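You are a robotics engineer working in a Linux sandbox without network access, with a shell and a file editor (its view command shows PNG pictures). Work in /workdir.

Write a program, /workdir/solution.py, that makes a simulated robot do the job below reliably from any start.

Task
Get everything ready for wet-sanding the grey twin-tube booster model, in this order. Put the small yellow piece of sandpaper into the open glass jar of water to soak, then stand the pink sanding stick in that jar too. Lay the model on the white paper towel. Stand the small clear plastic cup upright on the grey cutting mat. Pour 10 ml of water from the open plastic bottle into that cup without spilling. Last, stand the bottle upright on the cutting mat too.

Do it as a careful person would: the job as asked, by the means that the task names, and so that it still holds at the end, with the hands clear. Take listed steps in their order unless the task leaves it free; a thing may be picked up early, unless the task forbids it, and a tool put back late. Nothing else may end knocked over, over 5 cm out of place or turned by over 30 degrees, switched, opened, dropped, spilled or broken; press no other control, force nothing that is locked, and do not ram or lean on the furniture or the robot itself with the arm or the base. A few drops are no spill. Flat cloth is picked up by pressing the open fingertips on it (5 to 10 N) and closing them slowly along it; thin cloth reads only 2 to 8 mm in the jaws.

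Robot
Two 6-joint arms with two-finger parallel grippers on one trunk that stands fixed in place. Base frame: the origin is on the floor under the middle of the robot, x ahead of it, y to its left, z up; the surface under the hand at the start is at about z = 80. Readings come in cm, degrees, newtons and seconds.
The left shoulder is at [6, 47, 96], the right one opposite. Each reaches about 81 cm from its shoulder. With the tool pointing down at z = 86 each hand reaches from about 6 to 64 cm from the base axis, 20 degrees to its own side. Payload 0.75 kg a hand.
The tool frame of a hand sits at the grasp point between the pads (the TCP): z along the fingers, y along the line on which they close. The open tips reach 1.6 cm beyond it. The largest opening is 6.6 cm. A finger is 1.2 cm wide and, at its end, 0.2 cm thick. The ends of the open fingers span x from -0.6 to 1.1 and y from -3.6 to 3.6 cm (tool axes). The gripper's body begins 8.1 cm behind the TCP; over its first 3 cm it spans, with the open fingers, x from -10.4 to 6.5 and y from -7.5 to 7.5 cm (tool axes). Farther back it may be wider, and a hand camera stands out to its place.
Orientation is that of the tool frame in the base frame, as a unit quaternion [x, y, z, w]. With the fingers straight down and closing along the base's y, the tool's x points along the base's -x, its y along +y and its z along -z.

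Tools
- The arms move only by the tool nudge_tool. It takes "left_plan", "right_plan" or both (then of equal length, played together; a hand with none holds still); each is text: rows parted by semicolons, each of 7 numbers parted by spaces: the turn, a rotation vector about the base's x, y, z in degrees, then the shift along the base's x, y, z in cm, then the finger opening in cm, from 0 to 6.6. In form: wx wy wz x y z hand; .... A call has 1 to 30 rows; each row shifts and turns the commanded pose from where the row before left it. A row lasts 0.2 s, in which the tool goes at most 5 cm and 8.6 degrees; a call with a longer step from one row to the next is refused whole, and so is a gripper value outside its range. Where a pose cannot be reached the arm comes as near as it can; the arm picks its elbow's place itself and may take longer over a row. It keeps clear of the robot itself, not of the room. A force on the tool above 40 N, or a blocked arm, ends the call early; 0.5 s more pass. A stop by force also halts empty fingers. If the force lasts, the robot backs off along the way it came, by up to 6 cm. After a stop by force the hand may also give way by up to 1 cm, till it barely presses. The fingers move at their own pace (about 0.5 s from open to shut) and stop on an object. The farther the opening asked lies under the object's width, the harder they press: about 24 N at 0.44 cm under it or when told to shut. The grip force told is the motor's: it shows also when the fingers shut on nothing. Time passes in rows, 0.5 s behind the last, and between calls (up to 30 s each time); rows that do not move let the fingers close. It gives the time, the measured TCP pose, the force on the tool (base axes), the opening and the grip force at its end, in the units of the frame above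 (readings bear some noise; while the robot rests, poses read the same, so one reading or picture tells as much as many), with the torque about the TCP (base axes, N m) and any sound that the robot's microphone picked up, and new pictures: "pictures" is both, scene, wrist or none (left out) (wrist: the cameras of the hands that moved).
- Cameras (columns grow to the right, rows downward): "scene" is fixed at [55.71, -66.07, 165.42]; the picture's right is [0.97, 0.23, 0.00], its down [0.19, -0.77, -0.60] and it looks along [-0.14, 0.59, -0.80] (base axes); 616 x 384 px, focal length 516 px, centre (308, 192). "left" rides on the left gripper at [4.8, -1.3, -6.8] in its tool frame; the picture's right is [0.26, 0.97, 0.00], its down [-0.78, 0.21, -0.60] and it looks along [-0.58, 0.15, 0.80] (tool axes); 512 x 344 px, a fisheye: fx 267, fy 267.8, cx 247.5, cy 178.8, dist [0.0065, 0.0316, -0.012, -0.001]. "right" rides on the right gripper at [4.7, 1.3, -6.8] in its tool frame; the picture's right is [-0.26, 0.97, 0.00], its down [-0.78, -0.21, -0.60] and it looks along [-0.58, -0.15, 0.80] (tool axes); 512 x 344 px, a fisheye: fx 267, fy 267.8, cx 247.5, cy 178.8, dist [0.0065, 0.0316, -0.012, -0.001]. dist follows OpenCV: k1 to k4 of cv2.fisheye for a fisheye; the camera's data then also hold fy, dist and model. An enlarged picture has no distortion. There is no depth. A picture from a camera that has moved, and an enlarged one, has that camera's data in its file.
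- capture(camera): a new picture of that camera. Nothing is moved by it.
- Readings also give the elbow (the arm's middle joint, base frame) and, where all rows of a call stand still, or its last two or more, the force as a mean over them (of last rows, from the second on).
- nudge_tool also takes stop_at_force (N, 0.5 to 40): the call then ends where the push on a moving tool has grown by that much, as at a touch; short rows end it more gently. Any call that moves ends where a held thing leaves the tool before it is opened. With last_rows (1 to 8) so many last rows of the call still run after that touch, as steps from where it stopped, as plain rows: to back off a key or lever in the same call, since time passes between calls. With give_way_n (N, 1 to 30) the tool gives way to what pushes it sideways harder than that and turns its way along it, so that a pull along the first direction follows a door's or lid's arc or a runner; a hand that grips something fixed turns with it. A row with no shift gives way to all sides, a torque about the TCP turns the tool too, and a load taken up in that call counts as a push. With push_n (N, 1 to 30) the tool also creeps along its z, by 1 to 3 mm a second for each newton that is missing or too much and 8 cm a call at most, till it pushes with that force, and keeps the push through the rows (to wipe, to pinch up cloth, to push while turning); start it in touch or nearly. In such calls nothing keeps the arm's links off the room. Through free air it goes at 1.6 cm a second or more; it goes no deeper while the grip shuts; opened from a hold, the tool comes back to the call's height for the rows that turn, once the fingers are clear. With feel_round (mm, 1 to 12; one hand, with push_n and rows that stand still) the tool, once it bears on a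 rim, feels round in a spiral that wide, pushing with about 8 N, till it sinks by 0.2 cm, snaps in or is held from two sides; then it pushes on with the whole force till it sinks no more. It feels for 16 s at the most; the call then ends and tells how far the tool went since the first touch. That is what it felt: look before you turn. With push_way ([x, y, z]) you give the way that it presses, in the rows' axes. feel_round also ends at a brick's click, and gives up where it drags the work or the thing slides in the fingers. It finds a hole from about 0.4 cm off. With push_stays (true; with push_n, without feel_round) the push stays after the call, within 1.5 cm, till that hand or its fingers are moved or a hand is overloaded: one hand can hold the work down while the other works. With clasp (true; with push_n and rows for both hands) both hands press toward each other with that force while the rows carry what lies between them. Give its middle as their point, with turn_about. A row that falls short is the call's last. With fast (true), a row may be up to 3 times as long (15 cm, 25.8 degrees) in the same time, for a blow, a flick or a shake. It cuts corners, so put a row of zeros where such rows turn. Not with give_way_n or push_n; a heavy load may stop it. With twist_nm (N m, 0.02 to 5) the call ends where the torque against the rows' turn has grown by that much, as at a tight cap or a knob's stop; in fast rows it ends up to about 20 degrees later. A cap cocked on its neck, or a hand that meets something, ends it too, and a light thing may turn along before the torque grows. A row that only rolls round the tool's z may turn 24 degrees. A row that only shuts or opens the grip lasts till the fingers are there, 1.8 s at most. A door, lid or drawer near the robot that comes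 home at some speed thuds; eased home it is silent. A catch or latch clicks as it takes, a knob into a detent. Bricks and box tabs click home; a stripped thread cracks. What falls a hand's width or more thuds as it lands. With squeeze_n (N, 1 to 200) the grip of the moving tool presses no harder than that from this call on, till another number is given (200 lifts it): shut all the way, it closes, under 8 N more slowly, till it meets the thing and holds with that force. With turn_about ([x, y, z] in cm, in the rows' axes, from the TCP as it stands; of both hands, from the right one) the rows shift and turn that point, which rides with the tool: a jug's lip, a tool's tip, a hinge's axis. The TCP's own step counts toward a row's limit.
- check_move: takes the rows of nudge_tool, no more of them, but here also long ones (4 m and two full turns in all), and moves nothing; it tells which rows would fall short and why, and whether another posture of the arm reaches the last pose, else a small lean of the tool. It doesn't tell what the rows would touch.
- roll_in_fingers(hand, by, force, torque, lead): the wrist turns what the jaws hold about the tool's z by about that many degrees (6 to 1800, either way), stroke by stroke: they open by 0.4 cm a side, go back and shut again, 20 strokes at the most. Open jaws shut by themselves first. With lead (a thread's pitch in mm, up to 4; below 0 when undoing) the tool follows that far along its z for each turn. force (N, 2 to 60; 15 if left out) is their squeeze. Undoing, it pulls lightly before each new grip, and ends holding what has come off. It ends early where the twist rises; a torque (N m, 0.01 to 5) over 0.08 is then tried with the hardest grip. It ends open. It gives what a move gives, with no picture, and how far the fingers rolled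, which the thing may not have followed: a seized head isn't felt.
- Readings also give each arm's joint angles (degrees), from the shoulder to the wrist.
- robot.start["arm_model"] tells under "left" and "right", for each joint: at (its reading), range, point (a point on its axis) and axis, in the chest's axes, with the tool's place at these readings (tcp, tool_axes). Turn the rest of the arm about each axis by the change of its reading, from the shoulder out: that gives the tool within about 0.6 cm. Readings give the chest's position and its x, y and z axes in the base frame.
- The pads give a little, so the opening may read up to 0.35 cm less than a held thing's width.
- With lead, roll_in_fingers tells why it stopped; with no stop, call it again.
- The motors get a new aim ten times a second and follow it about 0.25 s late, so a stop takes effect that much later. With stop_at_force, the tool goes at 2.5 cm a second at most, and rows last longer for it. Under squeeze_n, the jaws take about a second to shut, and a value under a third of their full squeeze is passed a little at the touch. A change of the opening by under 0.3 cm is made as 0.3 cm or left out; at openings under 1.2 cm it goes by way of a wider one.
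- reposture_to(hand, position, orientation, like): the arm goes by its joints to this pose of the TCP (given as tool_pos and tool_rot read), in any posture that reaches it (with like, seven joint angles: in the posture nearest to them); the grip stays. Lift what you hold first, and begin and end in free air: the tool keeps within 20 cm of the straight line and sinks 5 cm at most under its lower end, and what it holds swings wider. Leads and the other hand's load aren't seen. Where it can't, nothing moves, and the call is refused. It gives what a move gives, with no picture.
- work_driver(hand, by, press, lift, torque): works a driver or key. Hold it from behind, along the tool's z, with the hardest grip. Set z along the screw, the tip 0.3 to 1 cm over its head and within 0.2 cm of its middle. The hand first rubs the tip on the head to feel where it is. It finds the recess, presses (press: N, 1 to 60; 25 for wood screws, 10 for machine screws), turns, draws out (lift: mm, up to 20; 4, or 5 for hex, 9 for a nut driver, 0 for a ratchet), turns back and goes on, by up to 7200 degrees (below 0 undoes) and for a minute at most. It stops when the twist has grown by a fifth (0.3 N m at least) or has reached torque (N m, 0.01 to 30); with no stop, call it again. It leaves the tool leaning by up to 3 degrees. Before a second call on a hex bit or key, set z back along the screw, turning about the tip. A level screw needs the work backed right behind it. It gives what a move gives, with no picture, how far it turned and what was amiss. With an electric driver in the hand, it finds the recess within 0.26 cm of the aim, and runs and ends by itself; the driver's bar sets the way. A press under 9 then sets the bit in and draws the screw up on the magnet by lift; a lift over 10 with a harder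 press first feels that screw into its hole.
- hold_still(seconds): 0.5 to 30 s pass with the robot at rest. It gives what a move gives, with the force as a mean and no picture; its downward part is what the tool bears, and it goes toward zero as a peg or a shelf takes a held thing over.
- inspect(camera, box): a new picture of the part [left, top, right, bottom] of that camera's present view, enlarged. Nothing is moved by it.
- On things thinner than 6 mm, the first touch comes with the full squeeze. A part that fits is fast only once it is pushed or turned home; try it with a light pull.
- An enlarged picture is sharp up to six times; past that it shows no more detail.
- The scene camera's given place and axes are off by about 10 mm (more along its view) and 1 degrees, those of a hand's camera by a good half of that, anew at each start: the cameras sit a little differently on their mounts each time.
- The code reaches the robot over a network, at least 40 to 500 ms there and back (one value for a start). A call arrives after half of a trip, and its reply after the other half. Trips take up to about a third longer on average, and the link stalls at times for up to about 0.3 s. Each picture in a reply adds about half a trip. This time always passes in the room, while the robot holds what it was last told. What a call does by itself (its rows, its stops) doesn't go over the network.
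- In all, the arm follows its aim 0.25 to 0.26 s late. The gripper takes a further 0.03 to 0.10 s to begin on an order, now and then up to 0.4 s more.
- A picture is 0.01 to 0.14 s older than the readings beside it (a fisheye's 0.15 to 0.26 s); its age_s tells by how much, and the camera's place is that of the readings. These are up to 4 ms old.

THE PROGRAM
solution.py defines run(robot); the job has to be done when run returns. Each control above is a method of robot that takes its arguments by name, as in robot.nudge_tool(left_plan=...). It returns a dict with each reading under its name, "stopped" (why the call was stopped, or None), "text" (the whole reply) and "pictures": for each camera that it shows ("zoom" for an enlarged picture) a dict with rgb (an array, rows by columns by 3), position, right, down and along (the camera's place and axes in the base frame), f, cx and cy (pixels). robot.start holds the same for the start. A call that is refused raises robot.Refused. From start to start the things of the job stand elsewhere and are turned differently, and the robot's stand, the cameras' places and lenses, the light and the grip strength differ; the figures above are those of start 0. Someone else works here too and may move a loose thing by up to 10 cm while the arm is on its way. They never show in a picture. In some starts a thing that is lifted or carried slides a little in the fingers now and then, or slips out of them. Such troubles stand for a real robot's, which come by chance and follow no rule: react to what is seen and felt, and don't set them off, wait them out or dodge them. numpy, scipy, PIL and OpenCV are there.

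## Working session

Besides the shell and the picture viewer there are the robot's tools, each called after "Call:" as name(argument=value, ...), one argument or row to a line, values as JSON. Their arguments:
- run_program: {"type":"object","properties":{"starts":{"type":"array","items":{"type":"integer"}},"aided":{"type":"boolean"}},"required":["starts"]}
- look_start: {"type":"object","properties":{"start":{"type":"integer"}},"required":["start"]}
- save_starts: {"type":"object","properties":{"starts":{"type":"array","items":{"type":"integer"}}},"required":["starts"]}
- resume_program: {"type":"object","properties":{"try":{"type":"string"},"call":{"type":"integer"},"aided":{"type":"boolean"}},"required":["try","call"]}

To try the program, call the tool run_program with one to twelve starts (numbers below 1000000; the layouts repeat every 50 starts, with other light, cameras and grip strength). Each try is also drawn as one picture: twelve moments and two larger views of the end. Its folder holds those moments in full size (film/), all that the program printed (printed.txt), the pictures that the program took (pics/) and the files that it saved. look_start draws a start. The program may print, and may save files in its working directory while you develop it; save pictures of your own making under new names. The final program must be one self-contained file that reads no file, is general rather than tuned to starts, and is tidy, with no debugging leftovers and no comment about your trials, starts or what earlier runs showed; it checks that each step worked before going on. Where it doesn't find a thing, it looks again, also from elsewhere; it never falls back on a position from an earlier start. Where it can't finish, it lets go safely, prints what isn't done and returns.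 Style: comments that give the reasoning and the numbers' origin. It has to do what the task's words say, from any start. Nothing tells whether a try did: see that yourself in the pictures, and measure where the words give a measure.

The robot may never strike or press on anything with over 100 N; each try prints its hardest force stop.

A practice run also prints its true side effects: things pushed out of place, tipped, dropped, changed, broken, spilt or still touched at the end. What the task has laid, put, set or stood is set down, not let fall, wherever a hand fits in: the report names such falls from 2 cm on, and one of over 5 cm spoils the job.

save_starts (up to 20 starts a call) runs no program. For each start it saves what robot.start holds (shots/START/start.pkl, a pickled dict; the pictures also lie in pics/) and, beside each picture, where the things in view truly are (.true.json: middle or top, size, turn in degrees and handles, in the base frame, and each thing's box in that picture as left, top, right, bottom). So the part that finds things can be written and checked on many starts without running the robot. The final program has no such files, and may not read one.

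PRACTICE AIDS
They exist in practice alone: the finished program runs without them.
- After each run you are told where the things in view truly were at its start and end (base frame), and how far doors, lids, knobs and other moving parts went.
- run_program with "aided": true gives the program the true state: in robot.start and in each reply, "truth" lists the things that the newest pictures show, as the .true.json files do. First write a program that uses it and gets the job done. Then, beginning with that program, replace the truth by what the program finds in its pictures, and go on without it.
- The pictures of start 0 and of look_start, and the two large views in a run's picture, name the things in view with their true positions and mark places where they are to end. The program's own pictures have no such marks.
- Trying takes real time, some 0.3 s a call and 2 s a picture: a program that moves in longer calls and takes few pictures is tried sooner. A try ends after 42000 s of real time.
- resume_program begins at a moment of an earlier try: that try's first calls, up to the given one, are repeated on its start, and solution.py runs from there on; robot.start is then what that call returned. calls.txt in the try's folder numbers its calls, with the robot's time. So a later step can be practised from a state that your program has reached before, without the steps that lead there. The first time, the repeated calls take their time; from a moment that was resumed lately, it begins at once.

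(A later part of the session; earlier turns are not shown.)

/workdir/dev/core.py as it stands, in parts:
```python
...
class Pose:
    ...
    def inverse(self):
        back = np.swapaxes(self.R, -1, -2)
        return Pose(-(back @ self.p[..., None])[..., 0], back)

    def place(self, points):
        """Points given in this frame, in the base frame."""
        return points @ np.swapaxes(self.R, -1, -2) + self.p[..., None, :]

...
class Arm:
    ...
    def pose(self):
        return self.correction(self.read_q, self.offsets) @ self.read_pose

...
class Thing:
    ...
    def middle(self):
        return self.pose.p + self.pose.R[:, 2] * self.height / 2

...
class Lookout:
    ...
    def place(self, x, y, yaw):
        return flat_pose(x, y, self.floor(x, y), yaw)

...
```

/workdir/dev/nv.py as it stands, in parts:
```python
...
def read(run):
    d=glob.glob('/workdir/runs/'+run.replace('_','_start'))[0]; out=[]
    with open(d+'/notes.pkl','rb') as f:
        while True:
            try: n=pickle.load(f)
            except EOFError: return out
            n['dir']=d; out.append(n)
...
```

```bash
cd /workdir; cat src/j_job.py; cat dev/harness.py
```

```text
# ---------------------------------------------------------------- the job

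NEAR = 5.5  # from this far before a grasp the fingertips are still clear of even the bottle
LIFT = 4.0  # things are carried low, in case they slip


class Job:
    def __init__(self, robot):
        self.bench = Bench(robot)
        self.things = self.bench.things
        self.lookout, self.planner = Lookout(self.bench), Planner(self.bench)
        self.grasps = self.origin = None  # of the thing that was last picked up
        self.poured = 0.0

    def changed(self, planned):
        """Whether anything has turned out to be elsewhere than a plan took it to be."""
        return any(self.things[name].strayed(thing) > 1.5 for name, thing in planned.items())

    # -- picking up

    def approach(self, arm, kind, hold, trusting):
        """Bring the hand near its grasp in stages, looking again at each. False if a new plan is needed."""
        planned = dict(self.things)
        for back, height in ((LOOK_BACK, HIGH - 3), (LOOK_BACK, 0), (NEAR, 0)):
            pose = self.bench.raised(arm, (self.things[kind.name].pose @ hold).backed(back), height)
            if back == NEAR:
                arm.line(pose, 0.6)
            else:
                self.bench.travel(arm, pose, height)
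            arm.rest()
            seen = self.lookout.glance(self.things[kind.name].middle, kind, arm)
            lost = not (seen or trusting or height)
            if lost or self.changed(planned):
                arm.line(arm.pose.backed(LOOK_BACK - back), 0.6)
                if lost:
                    self.lookout.find(kind)
                return False
        return True

    def close_on(self, arm, thing, hold):
        pose = thing.pose @ hold
        arm.line(pose.backed(2.5), 0.4)
        arm.settle(pose.backed(2.5))
        arm.line(pose, 0.3, free=False)
        note("at", name=thing.name, miss=arm.pose.p - pose.p, thing=thing)
        if norm(arm.pose.p - pose.p) > 0.9:
            arm.line(pose.backed(NEAR), 0.4, free=False)
            raise Trouble(f"the fingers were held up on their way round the {thing.name}")
        if thing.name != PAPER.name:
            arm.grip(0, 6, squeeze_n=self.grasps.squeeze)
            return
        # Flat stuff comes up if the fingertips press on it while they close slowly.
        for opening in (2.6, 2.3, 2.0, 1.6, 1.2, 0):
            try:
                arm.grip(opening, 2, push_n=5, push_way=[0, 0, -1])
            except Trouble:
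                pass  # as the paper folds the grip slackens, which the robot takes for a loss; the width will tell

    def holds(self, arm):
        return self.grasps.width[0] < arm.width < self.grasps.width[1]

    def take(self, kind, grasps, goal, relay=True):
        """Pick a thing up so that it can be brought to goal(arm, hold, posture); the arm is returned."""
        trusting = False
        for _ in range(2 * TRIES):
            thing = self.things[kind.name]
            _, arm, hold = self.planner.choose(thing, grasps, goal)
            if arm is None and relay and kind.profile:
                aside, relay = self.planner.relay_goal(thing, grasps, goal), False
                self.set_down(self.take(kind, grasps, aside, False), aside)
                continue
            if arm is None:
                raise Trouble(f"no hand can get at the {kind.name}")
            self.bench.park(self.bench.other(arm))
            arm.opening = grasps.opening
            if self.approach(arm, kind, hold, trusting):
                break
            trusting = self.things[kind.name].strayed(thing) < 1.5
        else:
            raise Trouble(f"the {kind.name} does not stay where it is seen")
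        self.grasps, self.origin = grasps, self.things[kind.name]
        self.close_on(arm, self.origin, hold)
        arm.held = (FOLDED_PAPER if kind is PAPER else kind).at(arm.pose.inverse() @ self.origin.pose)
        del self.things[kind.name]
        note("width", name=kind.name, width=arm.width, side=arm.side)
        if self.holds(arm):
            arm.line((self.origin.pose @ hold).shifted(LIFT * UP), 0.4, free=kind is not PAPER)
            if kind is PAPER:
                arm.reposture(arm.q)  # the pressing has shifted the commanded pose by an unknown amount
        self.check_hold(arm)
        return arm

    def check_hold(self, arm):
        arm.rest()
        note("width", name=arm.held.name, width=arm.width, side=arm.side)
        if not self.holds(arm):
            raise Trouble(f"the {arm.held.name} is not in the fingers, which read {arm.width:.2f} cm")
        note("held", name=arm.held.name, thing=arm.load, tool=arm.pose, views=self.lookout.views(arm.load.middle, 5) if arm.held.name == PAPER.name else [])
        if arm.held.name in (STICK.name, BOTTLE.name):
            self.lookout.gauge(arm)

    # -- putting down

    def carry(self, arm, goal, before, target=None):
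        """Bring the held thing to before(its pose at the goal), till a look there changes nothing.

        Its pose at the goal is returned. That goes with the target, if there is one.
        """
        trusting = target is not JAR  # the hand often hides the towel, and a miss there does no harm
        for _ in range(TRIES):
            planned, held = dict(self.things), arm.held
            pose, worth = goal(arm, arm.hold, arm.q)
            if worth < IMPOSSIBLE:
                raise Trouble(f"the {held.name} cannot be brought to its place as it is held")
            self.bench.travel(arm, before(pose) @ arm.hold, lowest=0, upright=target is not JAR, pace=0.7)
            self.check_hold(arm)
            seen = self.lookout.glance(self.things[target.name].middle if target else pose.p, target, arm)
            if not (seen or trusting):
                # Get out of the way, and let the other cameras look.
                self.bench.travel(arm, self.origin.pose.shifted(LIFT * UP) @ arm.hold, lowest=0, pace=0.7)
                self.lookout.find(target)
                self.bench.park(self.bench.other(arm))
                trusting = not self.changed(planned)
            elif not self.changed(planned) and arm.held.strayed(held) < 1.5:
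                return self.things[target.name].pose @ planned[target.name].pose.inverse() @ pose if target else pose
        raise Trouble(f"the place for the {arm.held.name} keeps changing")

    def let_go(self, arm, opening):
        thing, arm.held = arm.load, None
        arm.grip(opening, 4)
        self.things[thing.name] = thing
        arm.line(arm.pose.backed(7), 0.5, free=False)

    def set_down(self, arm, goal, target=None):
        pose = self.carry(arm, goal, lambda pose: pose.shifted(LIFT * UP), target)
        arm.line(pose.shifted(2 * UP) @ arm.hold, 0.4)
        arm.line(pose.shifted(-0.2 * UP) @ arm.hold, 0.2, free=False)
        name = arm.held.name
        note("down", name=name, miss=arm.load.pose.p - pose.p)
        self.let_go(arm, self.grasps.opening)
        self.things[name] = self.things[name].at(pose)

    def put_in_jar(self, arm, goal, opening):
        def over_mouth(pose):
            """From here a straight line to the pose takes the lower end through the middle of the mouth."""
            length, _, height = arm.held.size
            end = pose.p + pose.R @ [-np.sign(pose.R[2, 0]) * length / 2, 0, height / 2]
            to_mouth = self.things[JAR.name].pose.p + JAR.height * UP - end
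            return pose.shifted(to_mouth * (1 + 2.0 / to_mouth[2]))

        pose = self.carry(arm, goal, over_mouth, JAR)
        arm.settle(over_mouth(pose) @ arm.hold, 0.15)
        note("over", name=arm.held.name, thing=arm.load, tool=arm.pose, jar=self.things[JAR.name], goal=pose,
             views=self.lookout.views(arm.load.middle, 5))
        arm.line(pose @ arm.hold, 0.3, free=False)
        note("in", name=arm.held.name, miss=arm.load.pose.p - pose.p)
        self.let_go(arm, opening)

    def put_back(self, arm):
        """Set the held thing down where it was taken from, or failing that right where it is."""
        try:
            self.set_down(arm, lambda *_: (self.origin.pose, 1))
        except Trouble:
            if arm.held:
                load = arm.load
                drop = load.points[:, 2].min() - self.lookout.floor(*load.pose.p[:2])
                arm.line(arm.pose.shifted(-drop * UP), 0.2, free=False)
                self.let_go(arm, self.grasps.opening)

    def recover(self):
        """Leave both hands empty and parked."""
        for arm in sorted(self.bench.arms, key=lambda arm: arm.held is not None):
            if arm.held:
                arm.rest()
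                if self.holds(arm):
                    self.put_back(arm)
                else:
                    below = arm.load.pose.p
                    self.let_go(arm, self.grasps.opening)
                    self.things[self.origin.name] = self.origin.at(Pose(at_height(below, TABLE), self.origin.pose.R))
            self.bench.park(arm)

    # -- the steps, each followed by its check

    def soak_paper(self):
        arm = self.take(PAPER, paper_grasps(), self.planner.paper_goal)
        self.planner.vacant.append(self.origin.pose.p)
        self.put_in_jar(arm, self.planner.paper_goal, 1.2)

    def paper_soaks(self):
        spots = self.lookout.paper_in_jar()
        if spots is not None:
            self.planner.paper_spots = spots
            del self.things[PAPER.name]
        return spots is not None

    def stand_stick(self):
        arm = self.take(STICK, stick_grasps(), self.planner.stick_goal)
        self.planner.vacant.append(self.origin.pose.p)
        self.put_in_jar(arm, self.planner.stick_goal, self.grasps.opening)

    def stick_stands(self):
        stick = self.lookout.stick_in_jar()
        if stick:
            self.things[STICK.name] = stick
        return stick is not None

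    def lay_model(self):
        self.set_down(self.take(MODEL, model_grasps(), self.planner.model_goal), self.planner.model_goal, TOWEL)

    def model_lies(self):
        self.lookout.confirm(MODEL)
        self.lookout.glance(self.things[TOWEL.name].middle, TOWEL)
        on_towel = self.things[TOWEL.name].pose.inverse().place(self.things[MODEL.name].points)
        return (np.abs(on_towel[:, :2]) < np.array(TOWEL.size[:2]) / 2 + 0.5).all()

    def stand_cup(self):
        goal = self.planner.cup_goal()
        arm = self.take(CUP, cup_grasps(), goal)
        self.planner.vacant.append(self.origin.pose.p)
        self.set_down(arm, goal)

    def on_mat(self, kind):
        self.lookout.confirm(kind)
        on_mat = self.bench.mat.inverse().place(self.things[kind.name].points)
        return (np.abs(on_mat[:, :2]) < MAT_HALF + 0.3).all()

    def pour_and_stand_bottle(self):
        pours = DOSE - self.poured > 1
        arm = self.take(BOTTLE, bottle_grasps(), self.planner.pour_and_stand if pours else self.planner.bottle_goal)
        if pours:
            self.pour(arm)
        self.set_down(arm, self.planner.bottle_goal)

    def pour(self, arm):
        for _ in range(TRIES):
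            if arm.hold.p[2] > LABEL_TOP:
                raise Trouble("the bottle has slid too far down in the fingers")
            planned, held = dict(self.things), arm.held
            pour = Pour(self.lookout, self.planner, arm)
            pour.take_places()
            self.check_hold(arm)
            if not self.lookout.glance(self.things[CUP.name].middle, CUP, pour.watcher):
                raise Trouble("the cup is not to be seen where it was")
            if not self.changed(planned) and arm.held.strayed(held) < 1.5:
                break
        else:
            raise Trouble("the place for pouring keeps changing")
        try:
            pour.run(DOSE - self.poured)
        finally:
            self.poured += pour.poured
        print(f"poured {self.poured:.1f} ml")
        self.bench.park(pour.watcher)

    def attempt(self, kind, step, done):
        """Do a step till its check holds, tidying up and looking for the thing anew after each mishap."""
        for _ in range(TRIES):
            try:
                step()
            except Trouble as trouble:
                print(f"trying again, as {trouble}")
                self.recover()
            if done():
                return
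            self.lookout.find(kind)
        raise Trouble(f"{TRIES} tries with the {kind.name} failed")

    def steps(self):
        """For each step: the thing, how it is done, and its check."""
        return [(PAPER, self.soak_paper, self.paper_soaks),
                (STICK, self.stand_stick, self.stick_stands),
                (MODEL, self.lay_model, self.model_lies),
                (CUP, self.stand_cup, partial(self.on_mat, CUP)),
                (BOTTLE, self.pour_and_stand_bottle, lambda: self.on_mat(BOTTLE) and DOSE - self.poured < 1)]

    def work(self, left):
        """Do the steps that are left, striking each off. What stands loose is checked once more at the end."""
        for step in self.steps()[-len(left):]:
            self.attempt(*step)
            print("done:", left.pop(0))
        left.append("the last check")
        for kind, step, done in self.steps()[2:]:
            if not done():
                self.attempt(kind, step, done)
        left.clear()


def run(robot):
    left = ["sandpaper into the jar", "sanding stick into the jar", "model onto the towel", "cup onto the mat",
            "10 ml into the cup, bottle onto the mat"]
    job = None
    try:
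        job = Job(robot)
        job.bench.calibrate()
        job.lookout.survey([BOTTLE, JAR, CUP, MODEL, STICK, PAPER, TOWEL])
        job.work(left)
    except (Trouble, robot.Refused) as trouble:
        print(f"giving up, as {trouble}\nnot done: " + "; ".join(left))
    try:
        if job:
            job.recover()
    except (Trouble, robot.Refused) as trouble:
        print(f"the hands could not be cleared, as {trouble}")
"""dev only: runs core.run with notes, truth logging and saved states"""
import core, pickle, time, glob, os, traceback, numpy as np, cv2
from core import *
np.set_printoptions(precision=2,suppress=True,linewidth=200)
LIMIT=7200
class Spy:
    def __init__(s,robot,n=0):
        s._r=robot; s.start=robot.start; s.Refused=robot.Refused; s.n=n; s.T={}; s.pics={}; s.f=open('notes.pkl','wb'); s.t=0; s.log=open('log.txt','w'); s.seen(robot.start); s.t0=time.time()
    def seen(s,r):
        for t in (r.get('truth') or []):
            if 'centre' in t: s.T[t['name']]=t
        s.t=r.get('time',s.t)
        for k,p in (r.get('pictures') or {}).items(): s.pics[key(p['rgb'])]='%03d_%s'%(s.n,k)
    def __getattr__(s,name):
        fn=getattr(s._r,name)
        def call(**kw):
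            if time.time()-s.t0>LIMIT: print('OUT OF REAL TIME',file=s.log,flush=True); raise KeyboardInterrupt
            s.n+=1; t=time.time(); r=fn(**kw); s.seen(r)
            side=[k[:-5] for k in kw if k.endswith('_plan')]; x=''
            if side: k=side[0]; x='%s rows %d pos %s F %s w %.2f'%(k,kw[k+'_plan'].count(';')+1,r[k+'_tool_pos'],r[k+'_force'],r[k+'_gripper_width'])
            extra=[l for l in r.get('text','').split('\n') if 'sound' in l or 'heard' in l]
            print(s.n,'%.1f real %.0f +%.1f'%(s.t,time.time()-s.t0,time.time()-t),name,kw.get('camera',''),x,r.get('stopped') or '',extra or '',file=s.log,flush=True)
            return r
        return call
    def note(s,tag,**kw):
        if 'views' in kw: kw['views']=[replace(v,rgb=s.pics.get(key(v.rgb),v.rgb)) for v in kw['views']]
        pickle.dump(dict(kw,tag=tag,call=s.n,t=s.t,truth=dict(s.T)),s.f); s.f.flush()
        print('    #',tag,' '.join(f'{k}={short(v)}' for k,v in kw.items() if k not in('views','spots')),file=s.log,flush=True)
def key(rgb): return np.asarray(rgb[::37,::41]).astype(np.uint8).tobytes()
def short(v):
    if isinstance(v,Thing): return str(v.pose.p)+('%.0f'%azimuth(v.pose.R[:,0]) if v.turning else '')
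    if isinstance(v,Pose): return str(v.p)
    if isinstance(v,tuple): return '/'.join(short(x) for x in v)
    if isinstance(v,(float,np.floating)): return '%.2f'%v
    return str(v)
def owners(job): return [job.bench,*job.bench.arms]
def save(job,robot):
    for o in owners(job): o.robot=None
    pickle.dump(job,open('state_%03d.pkl'%robot.n,'wb'))
    for o in owners(job): o.robot=robot
def restore(path,robot):
    job=pickle.load(open(path,'rb'))
    for o in owners(job): o.robot=robot
    for n,t in job.things.items():
        for k in KINDS:
            if k.name==n and k.size==t.size: job.things[n]=k.at(t.pose)
    return job
KINDS=(PAPER,FOLDED_PAPER,STICK,TOWEL,MODEL,JAR,CUP,BOTTLE)
def spy(robot,n=0):
    robot=Spy(robot,n); core.note=robot.note
    def p(*a): print(*a); print('  >>',*a,file=robot.log,flush=True)
    core.print=p
    if not hasattr(Job,'_attempt'): Job._attempt=Job.attempt
    def attempt(job,kind,*a):
        save(job,robot); robot.note('step',name=kind.name,mat=job.bench.mat.p); Job._attempt(job,kind,*a)
    Job.attempt=attempt
    return robot
def dry():
    """everything but the water: tilts only to 45 degrees"""
    def run(self,amount):
        held=self.arm.held
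        view,seen,sure=self.cup_view(); self.things[CUP.name]=seen; c=cup_content(view,seen); core.note('level',content=c[0],clear=c[1])
        self.aim_lip(45); self.tilt_to(0,.8); self.arm.held=held; self.poured=amount
    Pour.run=run
def only(count):
    """stop after the first steps"""
    def work(self,left):
        for step in self.steps()[:count]: self.attempt(*step)
        core.note('end')
    Job.work=work
```

```bash
cd /workdir/runs; for s in 2 19 27; do echo "=== $s"; cat 023_start$s/printed.txt | head -30; grep -n "step name=sandpaper" 023_start$s/log.txt | head -1; awk '/step name=sandpaper/{f=1} f' 023_start$s/log.txt | grep -v inspect | cut -c1-200 | head -60; done
```

```text
=== 2
calibrated on 5 + 6 pictures, to 0.29 px
trying again, as no hand can get at the sandpaper
trying again, as the sandpaper is not in the fingers, which read 0.00 cm
trying again, as the sandpaper is not in the fingers, which read 2.00 cm
giving up, as 4 tries with the sandpaper failed
not done: sandpaper into the jar; sanding stick into the jar; model onto the towel; cup onto the mat; 10 ml into the cup, bottle onto the mat
55:    # step name=sandpaper mat=[ 67.16 -14.69  80.25]
    # step name=sandpaper mat=[ 67.16 -14.69  80.25]
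46 117.8 real 272 +10.5 nudge_tool  right rows 14 pos [30.9, -20.51, 102.05] F [11.3, 11.3, 3.8] w 2.59  
47 118.8 real 274 +1.6 nudge_tool  right rows 1 pos [30.9, -20.52, 102.05] F [9.5, 11.0, 4.2] w 2.59  
    # track name=bottle thing=[45.23 12.77 80.  ] stayed=[45.23 12.77 80.  ]/0.00 moved=[49.59  0.7  80.  ]/0.01
    # track name=jar thing=[44.01 -2.93 80.  ] stayed=[44.01 -2.93 80.  ]/0.65 moved=[44.01 -2.93 80.  ]/0.65
    # track name=sandpaper thing=[ 33.52 -16.55  80.  ]58 stayed=[ 33.52 -16.4   80.  ]58/1.16 moved=[ 33.52 -16.4   80.  ]58/1.16
    # own name=sandpaper thing=[ 33.52 -16.4   80.  ]58 stayed=[ 33.52 -16.33  80.  ]58/0.86
51 122.9 real 283 +2.2 nudge_tool  right rows 5 pos [31.09, -20.2, 91.4] F [0.5, 0.7, 7.9] w 2.59  
52 124.0 real 285 +1.4 nudge_tool  right rows 1 pos [31.05, -20.21, 91.26] F [-0.1, 1.2, 6.8] w 2.59  
    # track name=bottle thing=[45.23 12.77 80.  ] stayed=[45.23 12.77 80.  ]/0.00 moved=[48.01  1.06 80.  ]/0.03
    # track name=jar thing=[44.01 -2.93 80.  ] stayed=[44.01 -2.93 80.  ]/0.72 moved=[44.01 -2.93 80.  ]/0.72
    # track name=sandpaper thing=[ 33.52 -16.33  80.  ]58 stayed=[ 33.52 -16.41  80.  ]58/1.14 moved=[ 33.54 -16.41  80.  ]57/1.15
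    # own name=sandpaper thing=[ 33.52 -16.41  80.  ]58 stayed=[ 33.55 -16.3   80.  ]58/0.79
56 127.9 real 295 +3.3 nudge_tool  right rows 4 pos [32.08, -19.3, 86.99] F [-7.7, -9.8, 2.6] w 2.59  
57 128.9 real 297 +1.2 nudge_tool  right rows 1 pos [32.12, -19.26, 87.0] F [-7.2, -8.7, 2.3] w 2.59  
    # track name=bottle thing=[45.23 12.77 80.  ] stayed=[45.23 12.77 80.  ]/0.00 moved=[48.01  1.06 80.  ]/0.03
    # track name=jar thing=[44.01 -2.93 80.  ] stayed=[44.01 -2.93 80.  ]/0.65 moved=[44.01 -2.93 80.  ]/0.65
    # track name=sandpaper thing=[ 33.52 -16.33  80.  ]58 stayed=[ 33.52 -16.48  80.  ]58/1.11 moved=[ 33.52 -16.48  80.  ]57/1.11
    # own name=sandpaper thing=[ 33.52 -16.48  80.  ]58 stayed=[ 33.55 -16.3   80.  ]58/0.73
61 132.6 real 309 +4.4 nudge_tool  right rows 4 pos [32.83, -18.47, 84.22] F [-6.3, -7.4, 4.5] w 2.59  
62 133.7 real 311 +1.2 nudge_tool  right rows 1 pos [32.59, -18.43, 84.14] F [-9.4, -9.9, 2.0] w 2.59  
63 135.4 real 314 +3.1 nudge_tool  right rows 4 pos [33.14, -17.6, 81.96] F [-8.0, -9.3, 7.0] w 2.59  
    # at name=sandpaper miss=[0.05 0.07 0.14] thing=[ 33.51 -16.35  80.  ]58
64 136.6 real 318 +3.9 nudge_tool  right rows 2 pos [33.38, -17.37, 81.95] F [-5.6, -6.8, 12.6] w 2.61  
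65 137.8 real 322 +4.6 nudge_tool  right rows 2 pos [33.44, -17.27, 81.96] F [-5.3, -6.4, 7.7] w 2.23  
66 139.2 real 329 +6.8 nudge_tool  right rows 2 pos [33.5, -17.23, 81.97] F [-2.9, -5.0, 13.2] w 1.96  
67 140.6 real 333 +4.2 nudge_tool  right rows 2 pos [33.53, -17.22, 81.97] F [-6.5, -7.8, 10.1] w 1.60  
68 142.5 real 343 +10.2 nudge_tool  right rows 2 pos [33.53, -17.19, 81.97] F [-6.1, -7.2, 10.2] w 1.13  
69 148.5 real 363 +19.7 nudge_tool  right rows 2 pos [33.56, -17.17, 81.96] F [-3.9, -5.3, 10.2] w 0.25  
    # width name=sandpaper width=0.25 side=right
70 150.4 real 369 +6.2 nudge_tool  right rows 5 pos [33.08, -17.61, 85.07] F [-0.4, 0.0, -10.8] w 0.18  
71 151.5 real 372 +2.8 reposture_to    
72 152.5 real 375 +2.4 nudge_tool  right rows 1 pos [33.04, -17.64, 85.02] F [-0.3, -0.1, 5.2] w 0.18  
    # width name=sandpaper width=0.18 side=right
    # held name=sandpaper thing=[ 33.01 -16.93  83.06]58 tool=[ 32.87 -17.37  84.98]
75 157.7 real 391 +12.0 nudge_tool  right rows 16 pos [38.58, -6.77, 90.69] F [-10.8, -15.6, -1.9] w 0.18  
76 158.8 real 394 +2.8 nudge_tool  right rows 1 pos [38.58, -6.75, 90.71] F [-9.8, -14.4, -0.6] w 0.18  
    # width name=sandpaper width=0.18 side=right
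    # held name=sandpaper thing=[38.64 -6.25 88.78]30 tool=[38.44 -6.51 90.74]
    # track name=bottle thing=[45.23 12.77 80.  ] stayed=[45.23 12.77 80.  ]/0.85 moved=[45.23 12.77 80.  ]/0.85
    # track name=jar thing=[44.01 -2.93 80.  ] stayed=[44.01 -2.93 80.  ]/0.66 moved=[44.01 -2.93 80.  ]/0.66
    # own name=jar thing=[44.01 -2.93 80.  ] stayed=[44.19 -3.03 80.  ]/0.17
82 162.4 real 408 +3.1 nudge_tool  right rows 1 pos [38.53, -6.7, 90.94] F [1.3, 0.2, -7.9] w 0.18  
    # over name=sandpaper thing=[38.6  -6.22 89.02]30 tool=[38.4  -6.47 90.97] jar=[44.01 -2.93 80.  ] goal=[44.44 -2.55 85.62]
85 167.3 real 425 +13.9 nudge_tool  right rows 16 pos [44.37, -2.72, 88.86] F [-16.0, -17.0, 9.1] w 0.18  
    # in name=sandpaper miss=[-0.05  0.38  1.3 ]
86 170.0 real 435 +9.2 nudge_tool  right rows 4 pos [44.34, -2.68, 88.89] F [-0.6, -1.7, -0.9] w 1.17  
87 172.2 real 439 +4.5 nudge_tool  right rows 7 pos [42.58, -3.53, 95.46] F [2.2, 1.2, -8.9] w 1.19  
88 179.2 real 449 +9.2 nudge_tool  right rows 27 pos [43.18, -3.47, 97.74] F [-4.5, -5.6, 2.5] w 6.61  
89 180.3 real 452 +2.3 nudge_tool  right rows 1 pos [43.17, -3.45, 97.69] F [-5.5, -5.1, 2.8] w 6.61  
    # track name=jar thing=[44.01 -2.93 80.  ] stayed=[44.68 -3.39 80.  ]/0.05 moved=[47.36 -1.21 80.  ]/0.30
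    # paper thing=[44.01 -2.93 80.  ] share=0.64
91 184.3 real 460 +5.1 nudge_tool  right rows 8 pos [38.3, -0.11, 95.92] F [3.6, 2.1, 7.3] w 6.61  
92 185.3 real 461 +1.4 nudge_tool  right rows 1 pos [38.31, -0.1, 95.87] F [2.9, 1.7, 6.6] w 6.61  
    # track name=jar thing=[44.01 -2.93 80.  ] stayed=[44.6  -3.16 80.  ]/0.13 moved=[44.74 -1.41 80.  ]/0.17
    # paper thing=[44.01 -2.93 80.  ] share=0.41
94 188.8 real 469 +4.3 nudge_tool  right rows 5 pos [40.69, -3.96, 105.85] F [-0.3, 1.3, -8.0] w 6.61  
95 189.8 real 471 +1.9 nudge_tool  right rows 1 pos [40.71, -3.96, 105.94] F [0.9, 2.1, -8.5] w 6.61  
    # track name=sandpaper thing=[44.39 -2.17 86.92]30 stayed=[45.5  -2.62 80.  ]13/0.34 moved=[48.31 -0.84 80.  ]-68/0.29
  >> trying again, as no hand can get at the sandpaper
=== 19
calibrated on 5 + 6 pictures, to 0.31 px
51:    # step name=sandpaper mat=[ 67.31 -14.85  80.23]
    # step name=sandpaper mat=[ 67.31 -14.85  80.23]
43 104.3 real 268 +31.1 nudge_tool  right rows 10 pos [31.19, -20.34, 102.19] F [-7.6, -7.4, -2.5] w 2.60  
44 105.2 real 270 +2.0 nudge_tool  right rows 1 pos [31.22, -20.31, 102.17] F [-6.6, -6.8, -1.1] w 2.60  
    # track name=bottle thing=[43.5   0.07 80.  ] stayed=[43.5   0.07 80.  ]/0.69 moved=[43.5   0.07 80.  ]/0.69
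    # track name=jar thing=[33.85 -2.5  80.  ] stayed=[33.85 -2.5  80.  ]/0.92 moved=[33.85 -2.5  80.  ]/0.92
    # track name=sandpaper thing=[ 33.75 -16.45  80.  ]-122 stayed=[ 33.67 -16.38  80.  ]-122/1.16 moved=[ 33.7  -16.38  80.  ]-123/1.16
    # own name=sandpaper thing=[ 33.67 -16.38  80.  ]-122 stayed=[ 33.64 -16.34  80.  ]-124/0.85
48 108.5 real 281 +2.7 nudge_tool  right rows 5 pos [31.03, -20.07, 91.24] F [1.3, 0.5, 7.0] w 2.60  
49 109.4 real 283 +1.6 nudge_tool  right rows 1 pos [31.02, -20.09, 91.16] F [1.1, 1.0, 6.5] w 2.60  
    # track name=bottle thing=[43.5   0.07 80.  ] stayed=[43.5   0.07 80.  ]/0.00 moved=[ 43.47 -10.71  80.  ]/0.09
    # track name=jar thing=[33.85 -2.5  80.  ] stayed=[33.85 -2.5  80.  ]/0.53 moved=[33.85 -2.5  80.  ]/0.53
    # track name=sandpaper thing=[ 33.64 -16.34  80.  ]-124 stayed=[ 33.64 -16.41  80.  ]-124/1.13 moved=[ 33.67 -16.41  80.  ]-124/1.13
    # own name=sandpaper thing=[ 33.64 -16.41  80.  ]-124 stayed=[ 33.64 -16.34  80.  ]-124/0.79
53 112.5 real 293 +2.9 nudge_tool  right rows 4 pos [31.85, -19.0, 86.89] F [1.3, 0.3, 6.7] w 2.60  
54 113.4 real 295 +1.4 nudge_tool  right rows 1 pos [31.83, -19.0, 86.85] F [1.0, -0.9, 6.4] w 2.60  
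    # track name=bottle thing=[43.5   0.07 80.  ] stayed=[43.5   0.07 80.  ]/0.00 moved=[ 43.47 -10.71  80.  ]/0.10
    # track name=jar thing=[33.85 -2.5  80.  ] stayed=[33.85 -2.5  80.  ]/0.66 moved=[33.85 -2.5  80.  ]/0.66
    # track name=sandpaper thing=[ 33.63 -16.35  80.  ]-124 stayed=[ 33.63 -16.43  80.  ]-124/1.11 moved=[ 33.66 -16.41  80.  ]-123/1.11
    # own name=sandpaper thing=[ 33.63 -16.43  80.  ]-124 stayed=[ 33.67 -16.31  80.  ]-124/0.73
58 116.3 real 305 +3.0 nudge_tool  right rows 4 pos [32.48, -18.07, 84.07] F [-7.2, -7.9, 3.8] w 2.60  
59 117.8 real 308 +3.5 nudge_tool  right rows 4 pos [33.07, -17.44, 81.82] F [-7.7, -7.9, 6.5] w 2.60  
    # at name=sandpaper miss=[ 0.08 -0.01  0.12] thing=[ 33.64 -16.35  80.  ]-124
60 118.9 real 311 +3.0 nudge_tool  right rows 2 pos [33.33, -17.19, 81.8] F [-7.4, -8.9, 12.7] w 2.60  
61 120.7 real 317 +5.4 nudge_tool  right rows 2 pos [33.33, -17.1, 81.8] F [-5.4, -4.6, 9.4] w 2.33  
62 122.6 real 321 +4.4 nudge_tool  right rows 2 pos [33.4, -17.05, 81.8] F [-1.7, -3.0, 11.6] w 1.81  
63 123.9 real 324 +3.2 nudge_tool  right rows 2 pos [33.42, -17.03, 81.8] F [-3.3, -3.9, 11.3] w 1.43  
64 125.2 real 327 +3.0 nudge_tool  right rows 2 pos [33.41, -16.98, 81.79] F [-6.3, -4.3, 8.2] w 1.07  
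65 131.1 real 342 +14.7 nudge_tool  right rows 2 pos [33.48, -16.99, 81.78] F [-2.1, -4.4, 11.5] w 0.25  
    # width name=sandpaper width=0.25 side=right
66 132.9 real 348 +5.6 nudge_tool  right rows 6 pos [32.97, -17.43, 84.98] F [-0.7, 0.5, -10.5] w 0.15  
67 133.8 real 350 +2.3 reposture_to    
68 134.7 real 352 +2.1 nudge_tool  right rows 1 pos [32.94, -17.45, 84.9] F [-0.1, -0.3, 5.7] w 0.15  
    # width name=sandpaper width=0.15 side=right
    # held name=sandpaper thing=[ 33.07 -16.85  83.09]-124 tool=[ 32.94 -17.37  84.96]
71 141.4 real 371 +16.1 nudge_tool  right rows 27 pos [28.5, -4.54, 91.08] F [-5.5, -12.7, -0.3] w 0.15  
72 142.3 real 374 +2.4 nudge_tool  right rows 1 pos [28.52, -4.5, 91.09] F [-5.6, -15.9, -1.6] w 0.15  
    # width name=sandpaper width=0.15 side=right
    # held name=sandpaper thing=[28.68 -4.14 89.22]-165 tool=[28.54 -4.36 91.15]
    # track name=bottle thing=[43.5   0.07 80.  ] stayed=[43.5   0.07 80.  ]/0.82 moved=[43.5   0.07 80.  ]/0.82
    # track name=jar thing=[33.85 -2.5  80.  ] stayed=[33.85 -2.5  80.  ]/0.69 moved=[33.85 -2.5  80.  ]/0.69
    # own name=jar thing=[33.85 -2.5  80.  ] stayed=[34.05 -2.15 80.  ]/0.14
78 145.0 real 386 +2.6 nudge_tool  right rows 1 pos [28.4, -4.37, 91.33] F [3.0, 7.3, -4.7] w 0.15  
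    # over name=sandpaper thing=[28.55 -4.01 89.46]-166 tool=[28.42 -4.23 91.39] jar=[33.85 -2.5  80.  ] goal=[34.28 -2.2  85.46]
81 148.5 real 404 +15.1 nudge_tool  right rows 12 pos [33.95, -1.96, 88.85] F [-12.3, -14.9, 13.1] w 0.15  
    # in name=sandpaper miss=[-0.16  0.67  1.55]
82 150.0 real 410 +6.2 nudge_tool  right rows 4 pos [33.97, -1.84, 88.86] F [-4.9, -1.4, 16.5] w 1.24  
83 152.1 real 418 +8.2 nudge_tool  right rows 7 pos [32.67, -2.34, 95.75] F [1.1, 1.1, -8.0] w 1.24  
84 156.7 real 427 +7.6 nudge_tool  right rows 16 pos [35.76, -5.23, 97.67] F [18.5, 21.5, 3.6] w 6.59  
85 157.6 real 428 +1.0 nudge_tool  right rows 1 pos [35.76, -5.24, 97.69] F [18.9, 20.1, 3.9] w 6.59  
    # track name=jar thing=[33.85 -2.5  80.  ] stayed=[34.67 -2.13 80.  ]/0.06 moved=[37.   -1.87 80.  ]/0.45
    # paper thing=[33.85 -2.5  80.  ] share=0.76
    # end 
87 163.4 real 436 +6.4 nudge_tool  right rows 22 pos [17.83, -33.07, 115.95] F [1.9, 5.0, 10.1] w 6.59  
=== 27
calibrated on 6 + 6 pictures, to 0.27 px
81:    # step name=sandpaper mat=[ 67.46 -14.54  80.15]
    # step name=sandpaper mat=[ 67.46 -14.54  80.15]
68 185.3 real 389 +9.5 nudge_tool  right rows 21 pos [31.11, -20.68, 101.98] F [9.5, 9.6, 3.1] w 2.60  
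69 186.2 real 391 +1.8 nudge_tool  right rows 1 pos [31.09, -20.69, 101.97] F [9.3, 9.3, 2.6] w 2.60  
    # track name=bottle thing=[38.65  3.35 80.  ] stayed=[38.65  3.35 80.  ]/0.81 moved=[40.02 -3.01 80.  ]/0.26
    # track name=jar thing=[45.77 -5.61 80.  ] stayed=[45.78 -5.6  80.  ]/0.66 moved=[45.78 -5.6  80.  ]/0.66
    # track name=sandpaper thing=[ 33.7 -16.4  80. ]-122 stayed=[ 33.77 -16.33  80.  ]-122/1.11 moved=[ 33.77 -16.3   80.  ]-122/1.11
    # own name=sandpaper thing=[ 33.77 -16.33  80.  ]-122 stayed=[ 33.8  -16.18  80.  ]-122/0.86
73 190.1 real 398 +2.1 nudge_tool  right rows 5 pos [31.11, -20.42, 91.21] F [1.5, 1.3, 6.6] w 2.60  
74 191.0 real 400 +1.2 nudge_tool  right rows 1 pos [31.09, -20.42, 91.12] F [0.6, 0.3, 6.4] w 2.60  
    # track name=bottle thing=[38.65  3.35 80.  ] stayed=[38.65  3.35 80.  ]/0.80 moved=[40.02 -2.93 80.  ]/0.26
    # track name=jar thing=[45.77 -5.61 80.  ] stayed=[45.77 -5.61 80.  ]/0.69 moved=[45.77 -5.61 80.  ]/0.69
    # track name=sandpaper thing=[ 33.79 -16.19  80.  ]-122 stayed=[ 33.72 -16.34  80.  ]-122/1.08 moved=[ 33.76 -16.34  80.  ]-123/1.09
    # own name=sandpaper thing=[ 33.72 -16.34  80.  ]-122 stayed=[ 33.83 -16.19  80.  ]-122/0.78
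78 194.5 real 407 +2.0 nudge_tool  right rows 4 pos [31.9, -19.22, 86.87] F [2.1, 0.1, 6.9] w 2.60  
79 195.5 real 408 +1.3 nudge_tool  right rows 1 pos [31.88, -19.21, 86.78] F [1.3, -0.2, 6.9] w 2.60  
    # track name=bottle thing=[38.65  3.35 80.  ] stayed=[38.65  3.35 80.  ]/0.80 moved=[40.   -2.98 80.  ]/0.27
    # track name=jar thing=[45.77 -5.61 80.  ] stayed=[45.77 -5.61 80.  ]/0.64 moved=[45.77 -5.66 80.  ]/0.64
    # track name=sandpaper thing=[ 33.79 -16.24  80.  ]-122 stayed=[ 33.79 -16.32  80.  ]-122/1.06 moved=[ 33.76 -16.32  80.  ]-123/1.07
    # own name=sandpaper thing=[ 33.79 -16.32  80.  ]-122 stayed=[ 33.82 -16.21  80.  ]-122/0.74
83 198.9 real 416 +1.8 nudge_tool  right rows 4 pos [32.75, -18.05, 84.29] F [-8.5, -8.8, 4.0] w 2.60  
84 199.9 real 417 +1.0 nudge_tool  right rows 1 pos [32.76, -18.17, 84.18] F [8.6, 6.2, -6.1] w 2.60  
85 200.9 real 418 +1.1 nudge_tool  right rows 1 pos [32.51, -18.42, 83.97] F [8.2, 8.3, -6.2] w 2.60  
86 201.9 real 419 +1.1 nudge_tool  right rows 1 pos [32.55, -18.37, 84.08] F [0.3, -0.3, -7.0] w 2.60  
87 203.5 real 421 +2.2 nudge_tool  right rows 4 pos [33.14, -17.48, 81.84] F [-7.5, -7.2, 6.6] w 2.60  
    # at name=sandpaper miss=[0.16 0.14 0.12] thing=[ 33.79 -16.25  80.  ]-122
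88 204.7 real 424 +2.8 nudge_tool  right rows 2 pos [33.3, -17.24, 81.78] F [-5.9, -7.3, 11.1] w 2.60  
89 206.1 real 428 +3.5 nudge_tool  right rows 2 pos [33.35, -17.12, 81.82] F [-5.4, -6.1, 8.0] w 2.25  
90 207.4 real 431 +3.5 nudge_tool  right rows 2 pos [33.37, -17.06, 81.79] F [-5.0, -5.1, 8.4] w 1.99  
91 213.4 real 445 +13.8 nudge_tool  right rows 2 pos [33.44, -17.0, 81.81] F [-2.4, -2.4, 11.7] w 1.64  
92 215.0 real 448 +3.5 nudge_tool  right rows 2 pos [33.5, -16.97, 81.83] F [-0.8, -0.4, 11.8] w 1.15  
93 221.0 real 464 +16.1 nudge_tool  right rows 2 pos [33.49, -16.94, 81.81] F [-0.4, -3.2, 10.0] w 0.21  
    # width name=sandpaper width=0.21 side=right
94 223.0 real 470 +6.0 nudge_tool  right rows 6 pos [33.05, -17.54, 85.07] F [1.6, 2.0, -8.8] w 0.19  
95 224.1 real 475 +4.1 reposture_to    
96 225.0 real 478 +3.1 nudge_tool  right rows 1 pos [33.0, -17.62, 84.97] F [0.8, 1.2, 5.8] w 0.19  
    # width name=sandpaper width=0.19 side=right
    # held name=sandpaper thing=[ 33.26 -16.96  83.14]-122 tool=[ 33.17 -17.24  85.02]
99 229.5 real 495 +12.3 nudge_tool  right rows 14 pos [44.06, -12.21, 91.06] F [-13.8, -10.8, -2.1] w 0.19  
100 230.4 real 498 +3.3 nudge_tool  right rows 1 pos [44.1, -12.2, 91.11] F [-14.2, -10.9, -1.1] w 0.19  
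    # width name=sandpaper width=0.19 side=right
    # held name=sandpaper thing=[ 44.25 -11.63  89.17]-105 tool=[ 44.29 -11.78  91.07]
    # track name=bottle thing=[38.65  3.35 80.  ] stayed=[38.65  3.35 80.  ]/0.79 moved=[47.24 -4.61 80.  ]/0.14
    # track name=jar thing=[45.77 -5.61 80.  ] stayed=[45.77 -5.61 80.  ]/0.61 moved=[45.77 -5.66 80.  ]/0.62
    # own name=jar thing=[45.77 -5.61 80.  ] stayed=[45.74 -5.31 80.  ]/0.19
    # over name=sandpaper thing=[ 44.25 -11.63  89.17]-105 tool=[ 44.29 -11.78  91.07] jar=[45.77 -5.61 80.  ] goal=[45.8  -5.21 85.68]
108 237.5 real 526 +11.9 nudge_tool  right rows 13 pos [46.19, -5.8, 89.15] F [-11.8, -13.1, 10.0] w 0.19  
    # in name=sandpaper miss=[0.52 0.05 1.54]
109 240.2 real 535 +8.9 nudge_tool  right rows 4 pos [46.19, -5.77, 89.19] F [2.2, 1.7, 1.2] w 1.15  
110 242.3 real 541 +6.3 nudge_tool  right rows 7 pos [45.57, -7.71, 96.19] F [1.0, 1.7, -7.6] w 1.18  
111 249.8 real 551 +8.6 nudge_tool  right rows 29 pos [42.76, -4.86, 97.96] F [14.5, 20.7, 3.6] w 6.59  
112 250.7 real 553 +2.0 nudge_tool  right rows 1 pos [42.75, -4.89, 97.89] F [15.9, 21.3, 3.6] w 6.59  
    # track name=jar thing=[45.77 -5.61 80.  ] stayed=[45.24 -5.31 80.  ]/0.11 moved=[46.55 -3.11 80.  ]/0.55
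    # paper thing=[45.77 -5.61 80.  ] share=0.98
    # end 
114 257.9 real 563 +8.1 nudge_tool  right rows 28 pos [17.5, -33.47, 115.63] F [4.6, 2.7, 7.8] w 6.59  
```

```bash
cd /workdir; cat dev/nv.py; ls runs/023_start2 runs/023_start2/film | head -50
```

```text
"""show noted views with the fitted outlines: nv.py RUN_START 'python filter on n' cols width"""
from harness import *; from plot import grid
import sys
def read(run):
    d=glob.glob('/workdir/runs/'+run.replace('_','_start'))[0]; out=[]
    with open(d+'/notes.pkl','rb') as f:
        while True:
            try: n=pickle.load(f)
            except EOFError: return out
            n['dir']=d; out.append(n)
import functools
@functools.lru_cache(None)
def files(d):
    calls=[int(l.split()[0]) for l in open(d+'/log.txt') if ' inspect ' in l and l[0].isdigit()]
    return dict(zip(['%03d_zoom'%c for c in calls],sorted(glob.glob(d+'/pics/*_zoom.png'))[-len(calls):]))
def views(n):
    return [replace(v,rgb=cv2.imread(files(n['dir'])[v.rgb])[...,::-1].astype(np.float32)) if isinstance(v.rgb,str) else v for v in n.get('views',[])]
def bgr(v): return np.ascontiguousarray(np.clip(v.rgb,0,255).astype(np.uint8)[...,::-1])
def draw(im,v,pts,col=(0,0,255),r=1.2):
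    for u in v.pixel(np.asarray(pts).reshape(-1,3)):
        if abs(u).max()<5000: cv2.circle(im,(int(round(u[0]*8)),int(round(u[1]*8))),int(r*8),col,-1,cv2.LINE_AA,3)
    return im
def fresh(t):
    return [k for k in KINDS if k.name==t.name and k.size==t.size][0].at(t.pose)
def outline(t): return t.pose.place(np.vstack([e.points for e in fresh(t).outline]))
def tile(im,text,W):
    h,w=im.shape[:2]; s=min(W/w,W*.75/h); im=cv2.resize(im,None,fx=s,fy=s,interpolation=cv2.INTER_AREA); o=np.zeros((int(W*.75)+1,W+1,3),np.uint8); o[:im.shape[0],:im.shape[1]]=im
    cv2.putText(o,text,(4,14),0,.45,(0,0,255),1); return o
def picture(n,v,W,marks=True):
    im=bgr(v)
    for k,c in (('stayed',(0,200,0)),('moved',(0,0,255))):
        if k in n and marks: draw(im,v,outline(n[k][0]),c)
    if 'spots' in n and marks: draw(im,v,n['spots'],(255,0,0),.7)
    return tile(im,'%s %d %s %s'%(n['dir'].split('start')[1],n['call'],n['tag'],n.get('name','')[-6:]),W)
if __name__=='__main__':
    cols,W=int(sys.argv[3]),int(sys.argv[4]); ims=[]
    for run in sys.argv[1].split(','):
        for n in read(run):
            if eval(sys.argv[2],dict(norm=norm,tag=n['tag'],name=n.get('name',''),call=n['call'],n=n)): ims+=[picture(n,v,W,len(sys.argv)<6) for v in views(n)]
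    print(len(ims)); cv2.imwrite('/workdir/dev/m.png',grid(ims[:24],cols))
runs/023_start2:
calls.txt
film
film.png
log.txt
notes.pkl
pics
printed.txt
solution.py
state_045.pkl

runs/023_start2/film:
00_0s.png
01_22s.png
02_45s.png
03_64s.png
04_88s.png
05_124s.png
06_158s.png
07_189s.png
08_242s.png
09_284s.png
10_360s.png
11_413s.png
```

```bash
cd /workdir/dev; cat x3.py | head -40; cat > y1.py <<'E'
from nv import *
for s in (2,7,15,17,19,20,22,23,24,27,28,31):
    ns=read('023_%d'%s)
    for n in ns:
        if n['tag'] in('held','over') and n['name']=='sandpaper':
            T=n['truth']; k=[x for x in T if 'sandpaper' in x and 'yellow' in x] or [x for x in T if 'sandpaper' in x]
            t=T[k[0]] if k else None
            tool=n['tool']; th=n['thing']
            lean=np.degrees(np.arccos(-tool.R[2,2])); slope=np.degrees(np.arcsin(th.pose.R[2,0]))
            print(s,n['tag'],'lean %.0f slope %.0f'%(lean,slope),'assumed',tool.inverse().place(th.middle[None])[0], 'true',tool.inverse().place(np.array([t['centre']]))[0] if t else None, t and t.get('size'))
E
python3 y1.py
```

```text
from nv import *
import re,json
rows=[]
for run in sys.argv[1].split(','):
    N=read(run)
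    pap=[n for n in N if n['tag']=='paper'][0]
    last=[n for n in N if n['tag']=='track' and n['name']=='jar' and n['call']<pap['call']][-1]
    o=[n for n in N if n['tag']=='own' and n['name']=='jar' and n['call']<pap['call']][-1]
    own=o['views'][0]
    job=pickle.load(open(sorted(glob.glob(last['dir']+'/state_*'))[0],'rb'))
    side=[n for n in N if n['tag']=='width'][0]['side']; arm=[a for a in job.bench.arms if a.side==side][0]
    tr=last['views'][-1]
    # zoom views look along the box's centre: recover the tool from the pinhole's place and the log's reading
    P=last['truth']['curled sandpaper']; C=np.array(P['own_corners']); J=np.array(last['truth']['rinse jar']['centre'])
    est=o['stayed'][0].pose.p
    at=[n for n in N if n['tag']=='at'][0]
    a=(C[0]+C[3])/2; b=(C[1]+C[2])/2
    print(run,side,'own corners',(C-[*est[:2],87.4]).round(1).tolist(),'jar err',(est-J)[:2].round(2),'paper err',(at['thing'].pose.p-at['truth']['curled sandpaper']['centre'])[:2].round(2),'miss',at['miss'].round(2))
2 held lean 19 slope -2 assumed [0.03 0.11 1.5 ] true [-0.52 -0.24  2.08] None
2 held lean 15 slope -6 assumed [0.03 0.11 1.5 ] true [-0.69 -0.24  2.09] None
2 over lean 15 slope -7 assumed [0.03 0.11 1.5 ] true [-0.74 -0.28  2.03] None
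7 held lean 40 slope 2 assumed [0.22 0.32 1.53] true [-0.69 -0.27  2.82] None
7 held lean 0 slope 42 assumed [0.22 0.32 1.53] true [-0.53  0.07  2.59] None
7 over lean 0 slope 42 assumed [0.22 0.32 1.53] true [-0.45  0.02  2.51] None
15 held lean 20 slope 1 assumed [-0.13 -0.16  1.44] true [-0.9  -0.09  2.19] None
15 held lean 0 slope 21 assumed [-0.13 -0.16  1.44] true [-0.74  0.22  2.1 ] None
15 over lean 0 slope 21 assumed [-0.13 -0.16  1.44] true [-0.74  0.32  2.  ] None
17 held lean 25 slope 2 assumed [1.92 0.23 1.95] true [ 1.33 -0.11  2.06] None
17 held lean 30 slope -52 assumed [1.92 0.23 1.95] true [1.14 0.08 2.4 ] None
17 over lean 30 slope -53 assumed [1.92 0.23 1.95] true [1.04 0.13 2.35] None
19 held lean 20 slope 1 assumed [-0.03  0.17  1.47] true [-0.36 -0.13  2.  ] None
19 held lean 10 slope 11 assumed [-0.03  0.17  1.47] true [-0.43 -0.14  1.86] None
19 over lean 10 slope 11 assumed [-0.03  0.17  1.47] true [-0.37 -0.05  1.88] None
20 held lean 20 slope 2 assumed [0.03 0.07 1.44] true [-0.87 -0.48  2.1 ] None
20 held lean 0 slope 22 assumed [0.03 0.07 1.44] true [-0.91 -0.05  1.92] None
20 over lean 0 slope 21 assumed [0.03 0.07 1.44] true [-0.9  -0.07  1.91] None
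22 held lean 40 slope 1 assumed [-0.01  0.16  1.87] true [-0.44 -0.32  2.68] None
22 held lean 1 slope 42 assumed [-0.01  0.16  1.87] true [-0.62 -0.29  2.69] None
22 over lean 0 slope 41 assumed [-0.01  0.16  1.87] true [-0.64 -0.29  2.66] None
23 held lean 40 slope 2 assumed [0.15 0.18 1.74] true [-0.48 -0.55  2.61] None
23 held lean 1 slope 42 assumed [0.15 0.18 1.74] true [-0.79 -0.22  2.52] None
23 over lean 0 slope 42 assumed [0.15 0.18 1.74] true [-0.76 -0.2   2.45] None
24 held lean 20 slope 1 assumed [0.07 0.06 1.39] true [-0.68 -0.22  2.11] None
24 held lean 0 slope 21 assumed [0.07 0.06 1.39] true [-0.66  0.03  1.93] None
24 over lean 0 slope 21 assumed [0.07 0.06 1.39] true [-0.53 -0.01  1.98] None
27 held lean 20 slope 2 assumed [0.18 0.07 1.4 ] true [-0.09  0.06  1.86] None
27 held lean 15 slope 7 assumed [0.18 0.07 1.4 ] true [-0.11  0.04  1.86] None
27 over lean 15 slope 7 assumed [0.18 0.07 1.4 ] true [-0.11  0.04  1.86] None
28 held lean 40 slope -2 assumed [0.33 0.14 1.55] true [-0.24 -0.51  2.44] None
28 held lean 0 slope -42 assumed [0.33 0.14 1.55] true [-0.37 -0.59  2.48] None
28 over lean 0 slope -42 assumed [0.33 0.14 1.55] true [-0.34 -0.49  2.5 ] None
31 held lean 40 slope 2 assumed [0.13 0.34 1.72] true [-0.68 -0.28  2.93] None
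31 held lean 1 slope 42 assumed [0.13 0.34 1.72] true [-0.62  0.24  2.52] None
31 over lean 0 slope 42 assumed [0.13 0.34 1.72] true [-0.66  0.23  2.52] None
```

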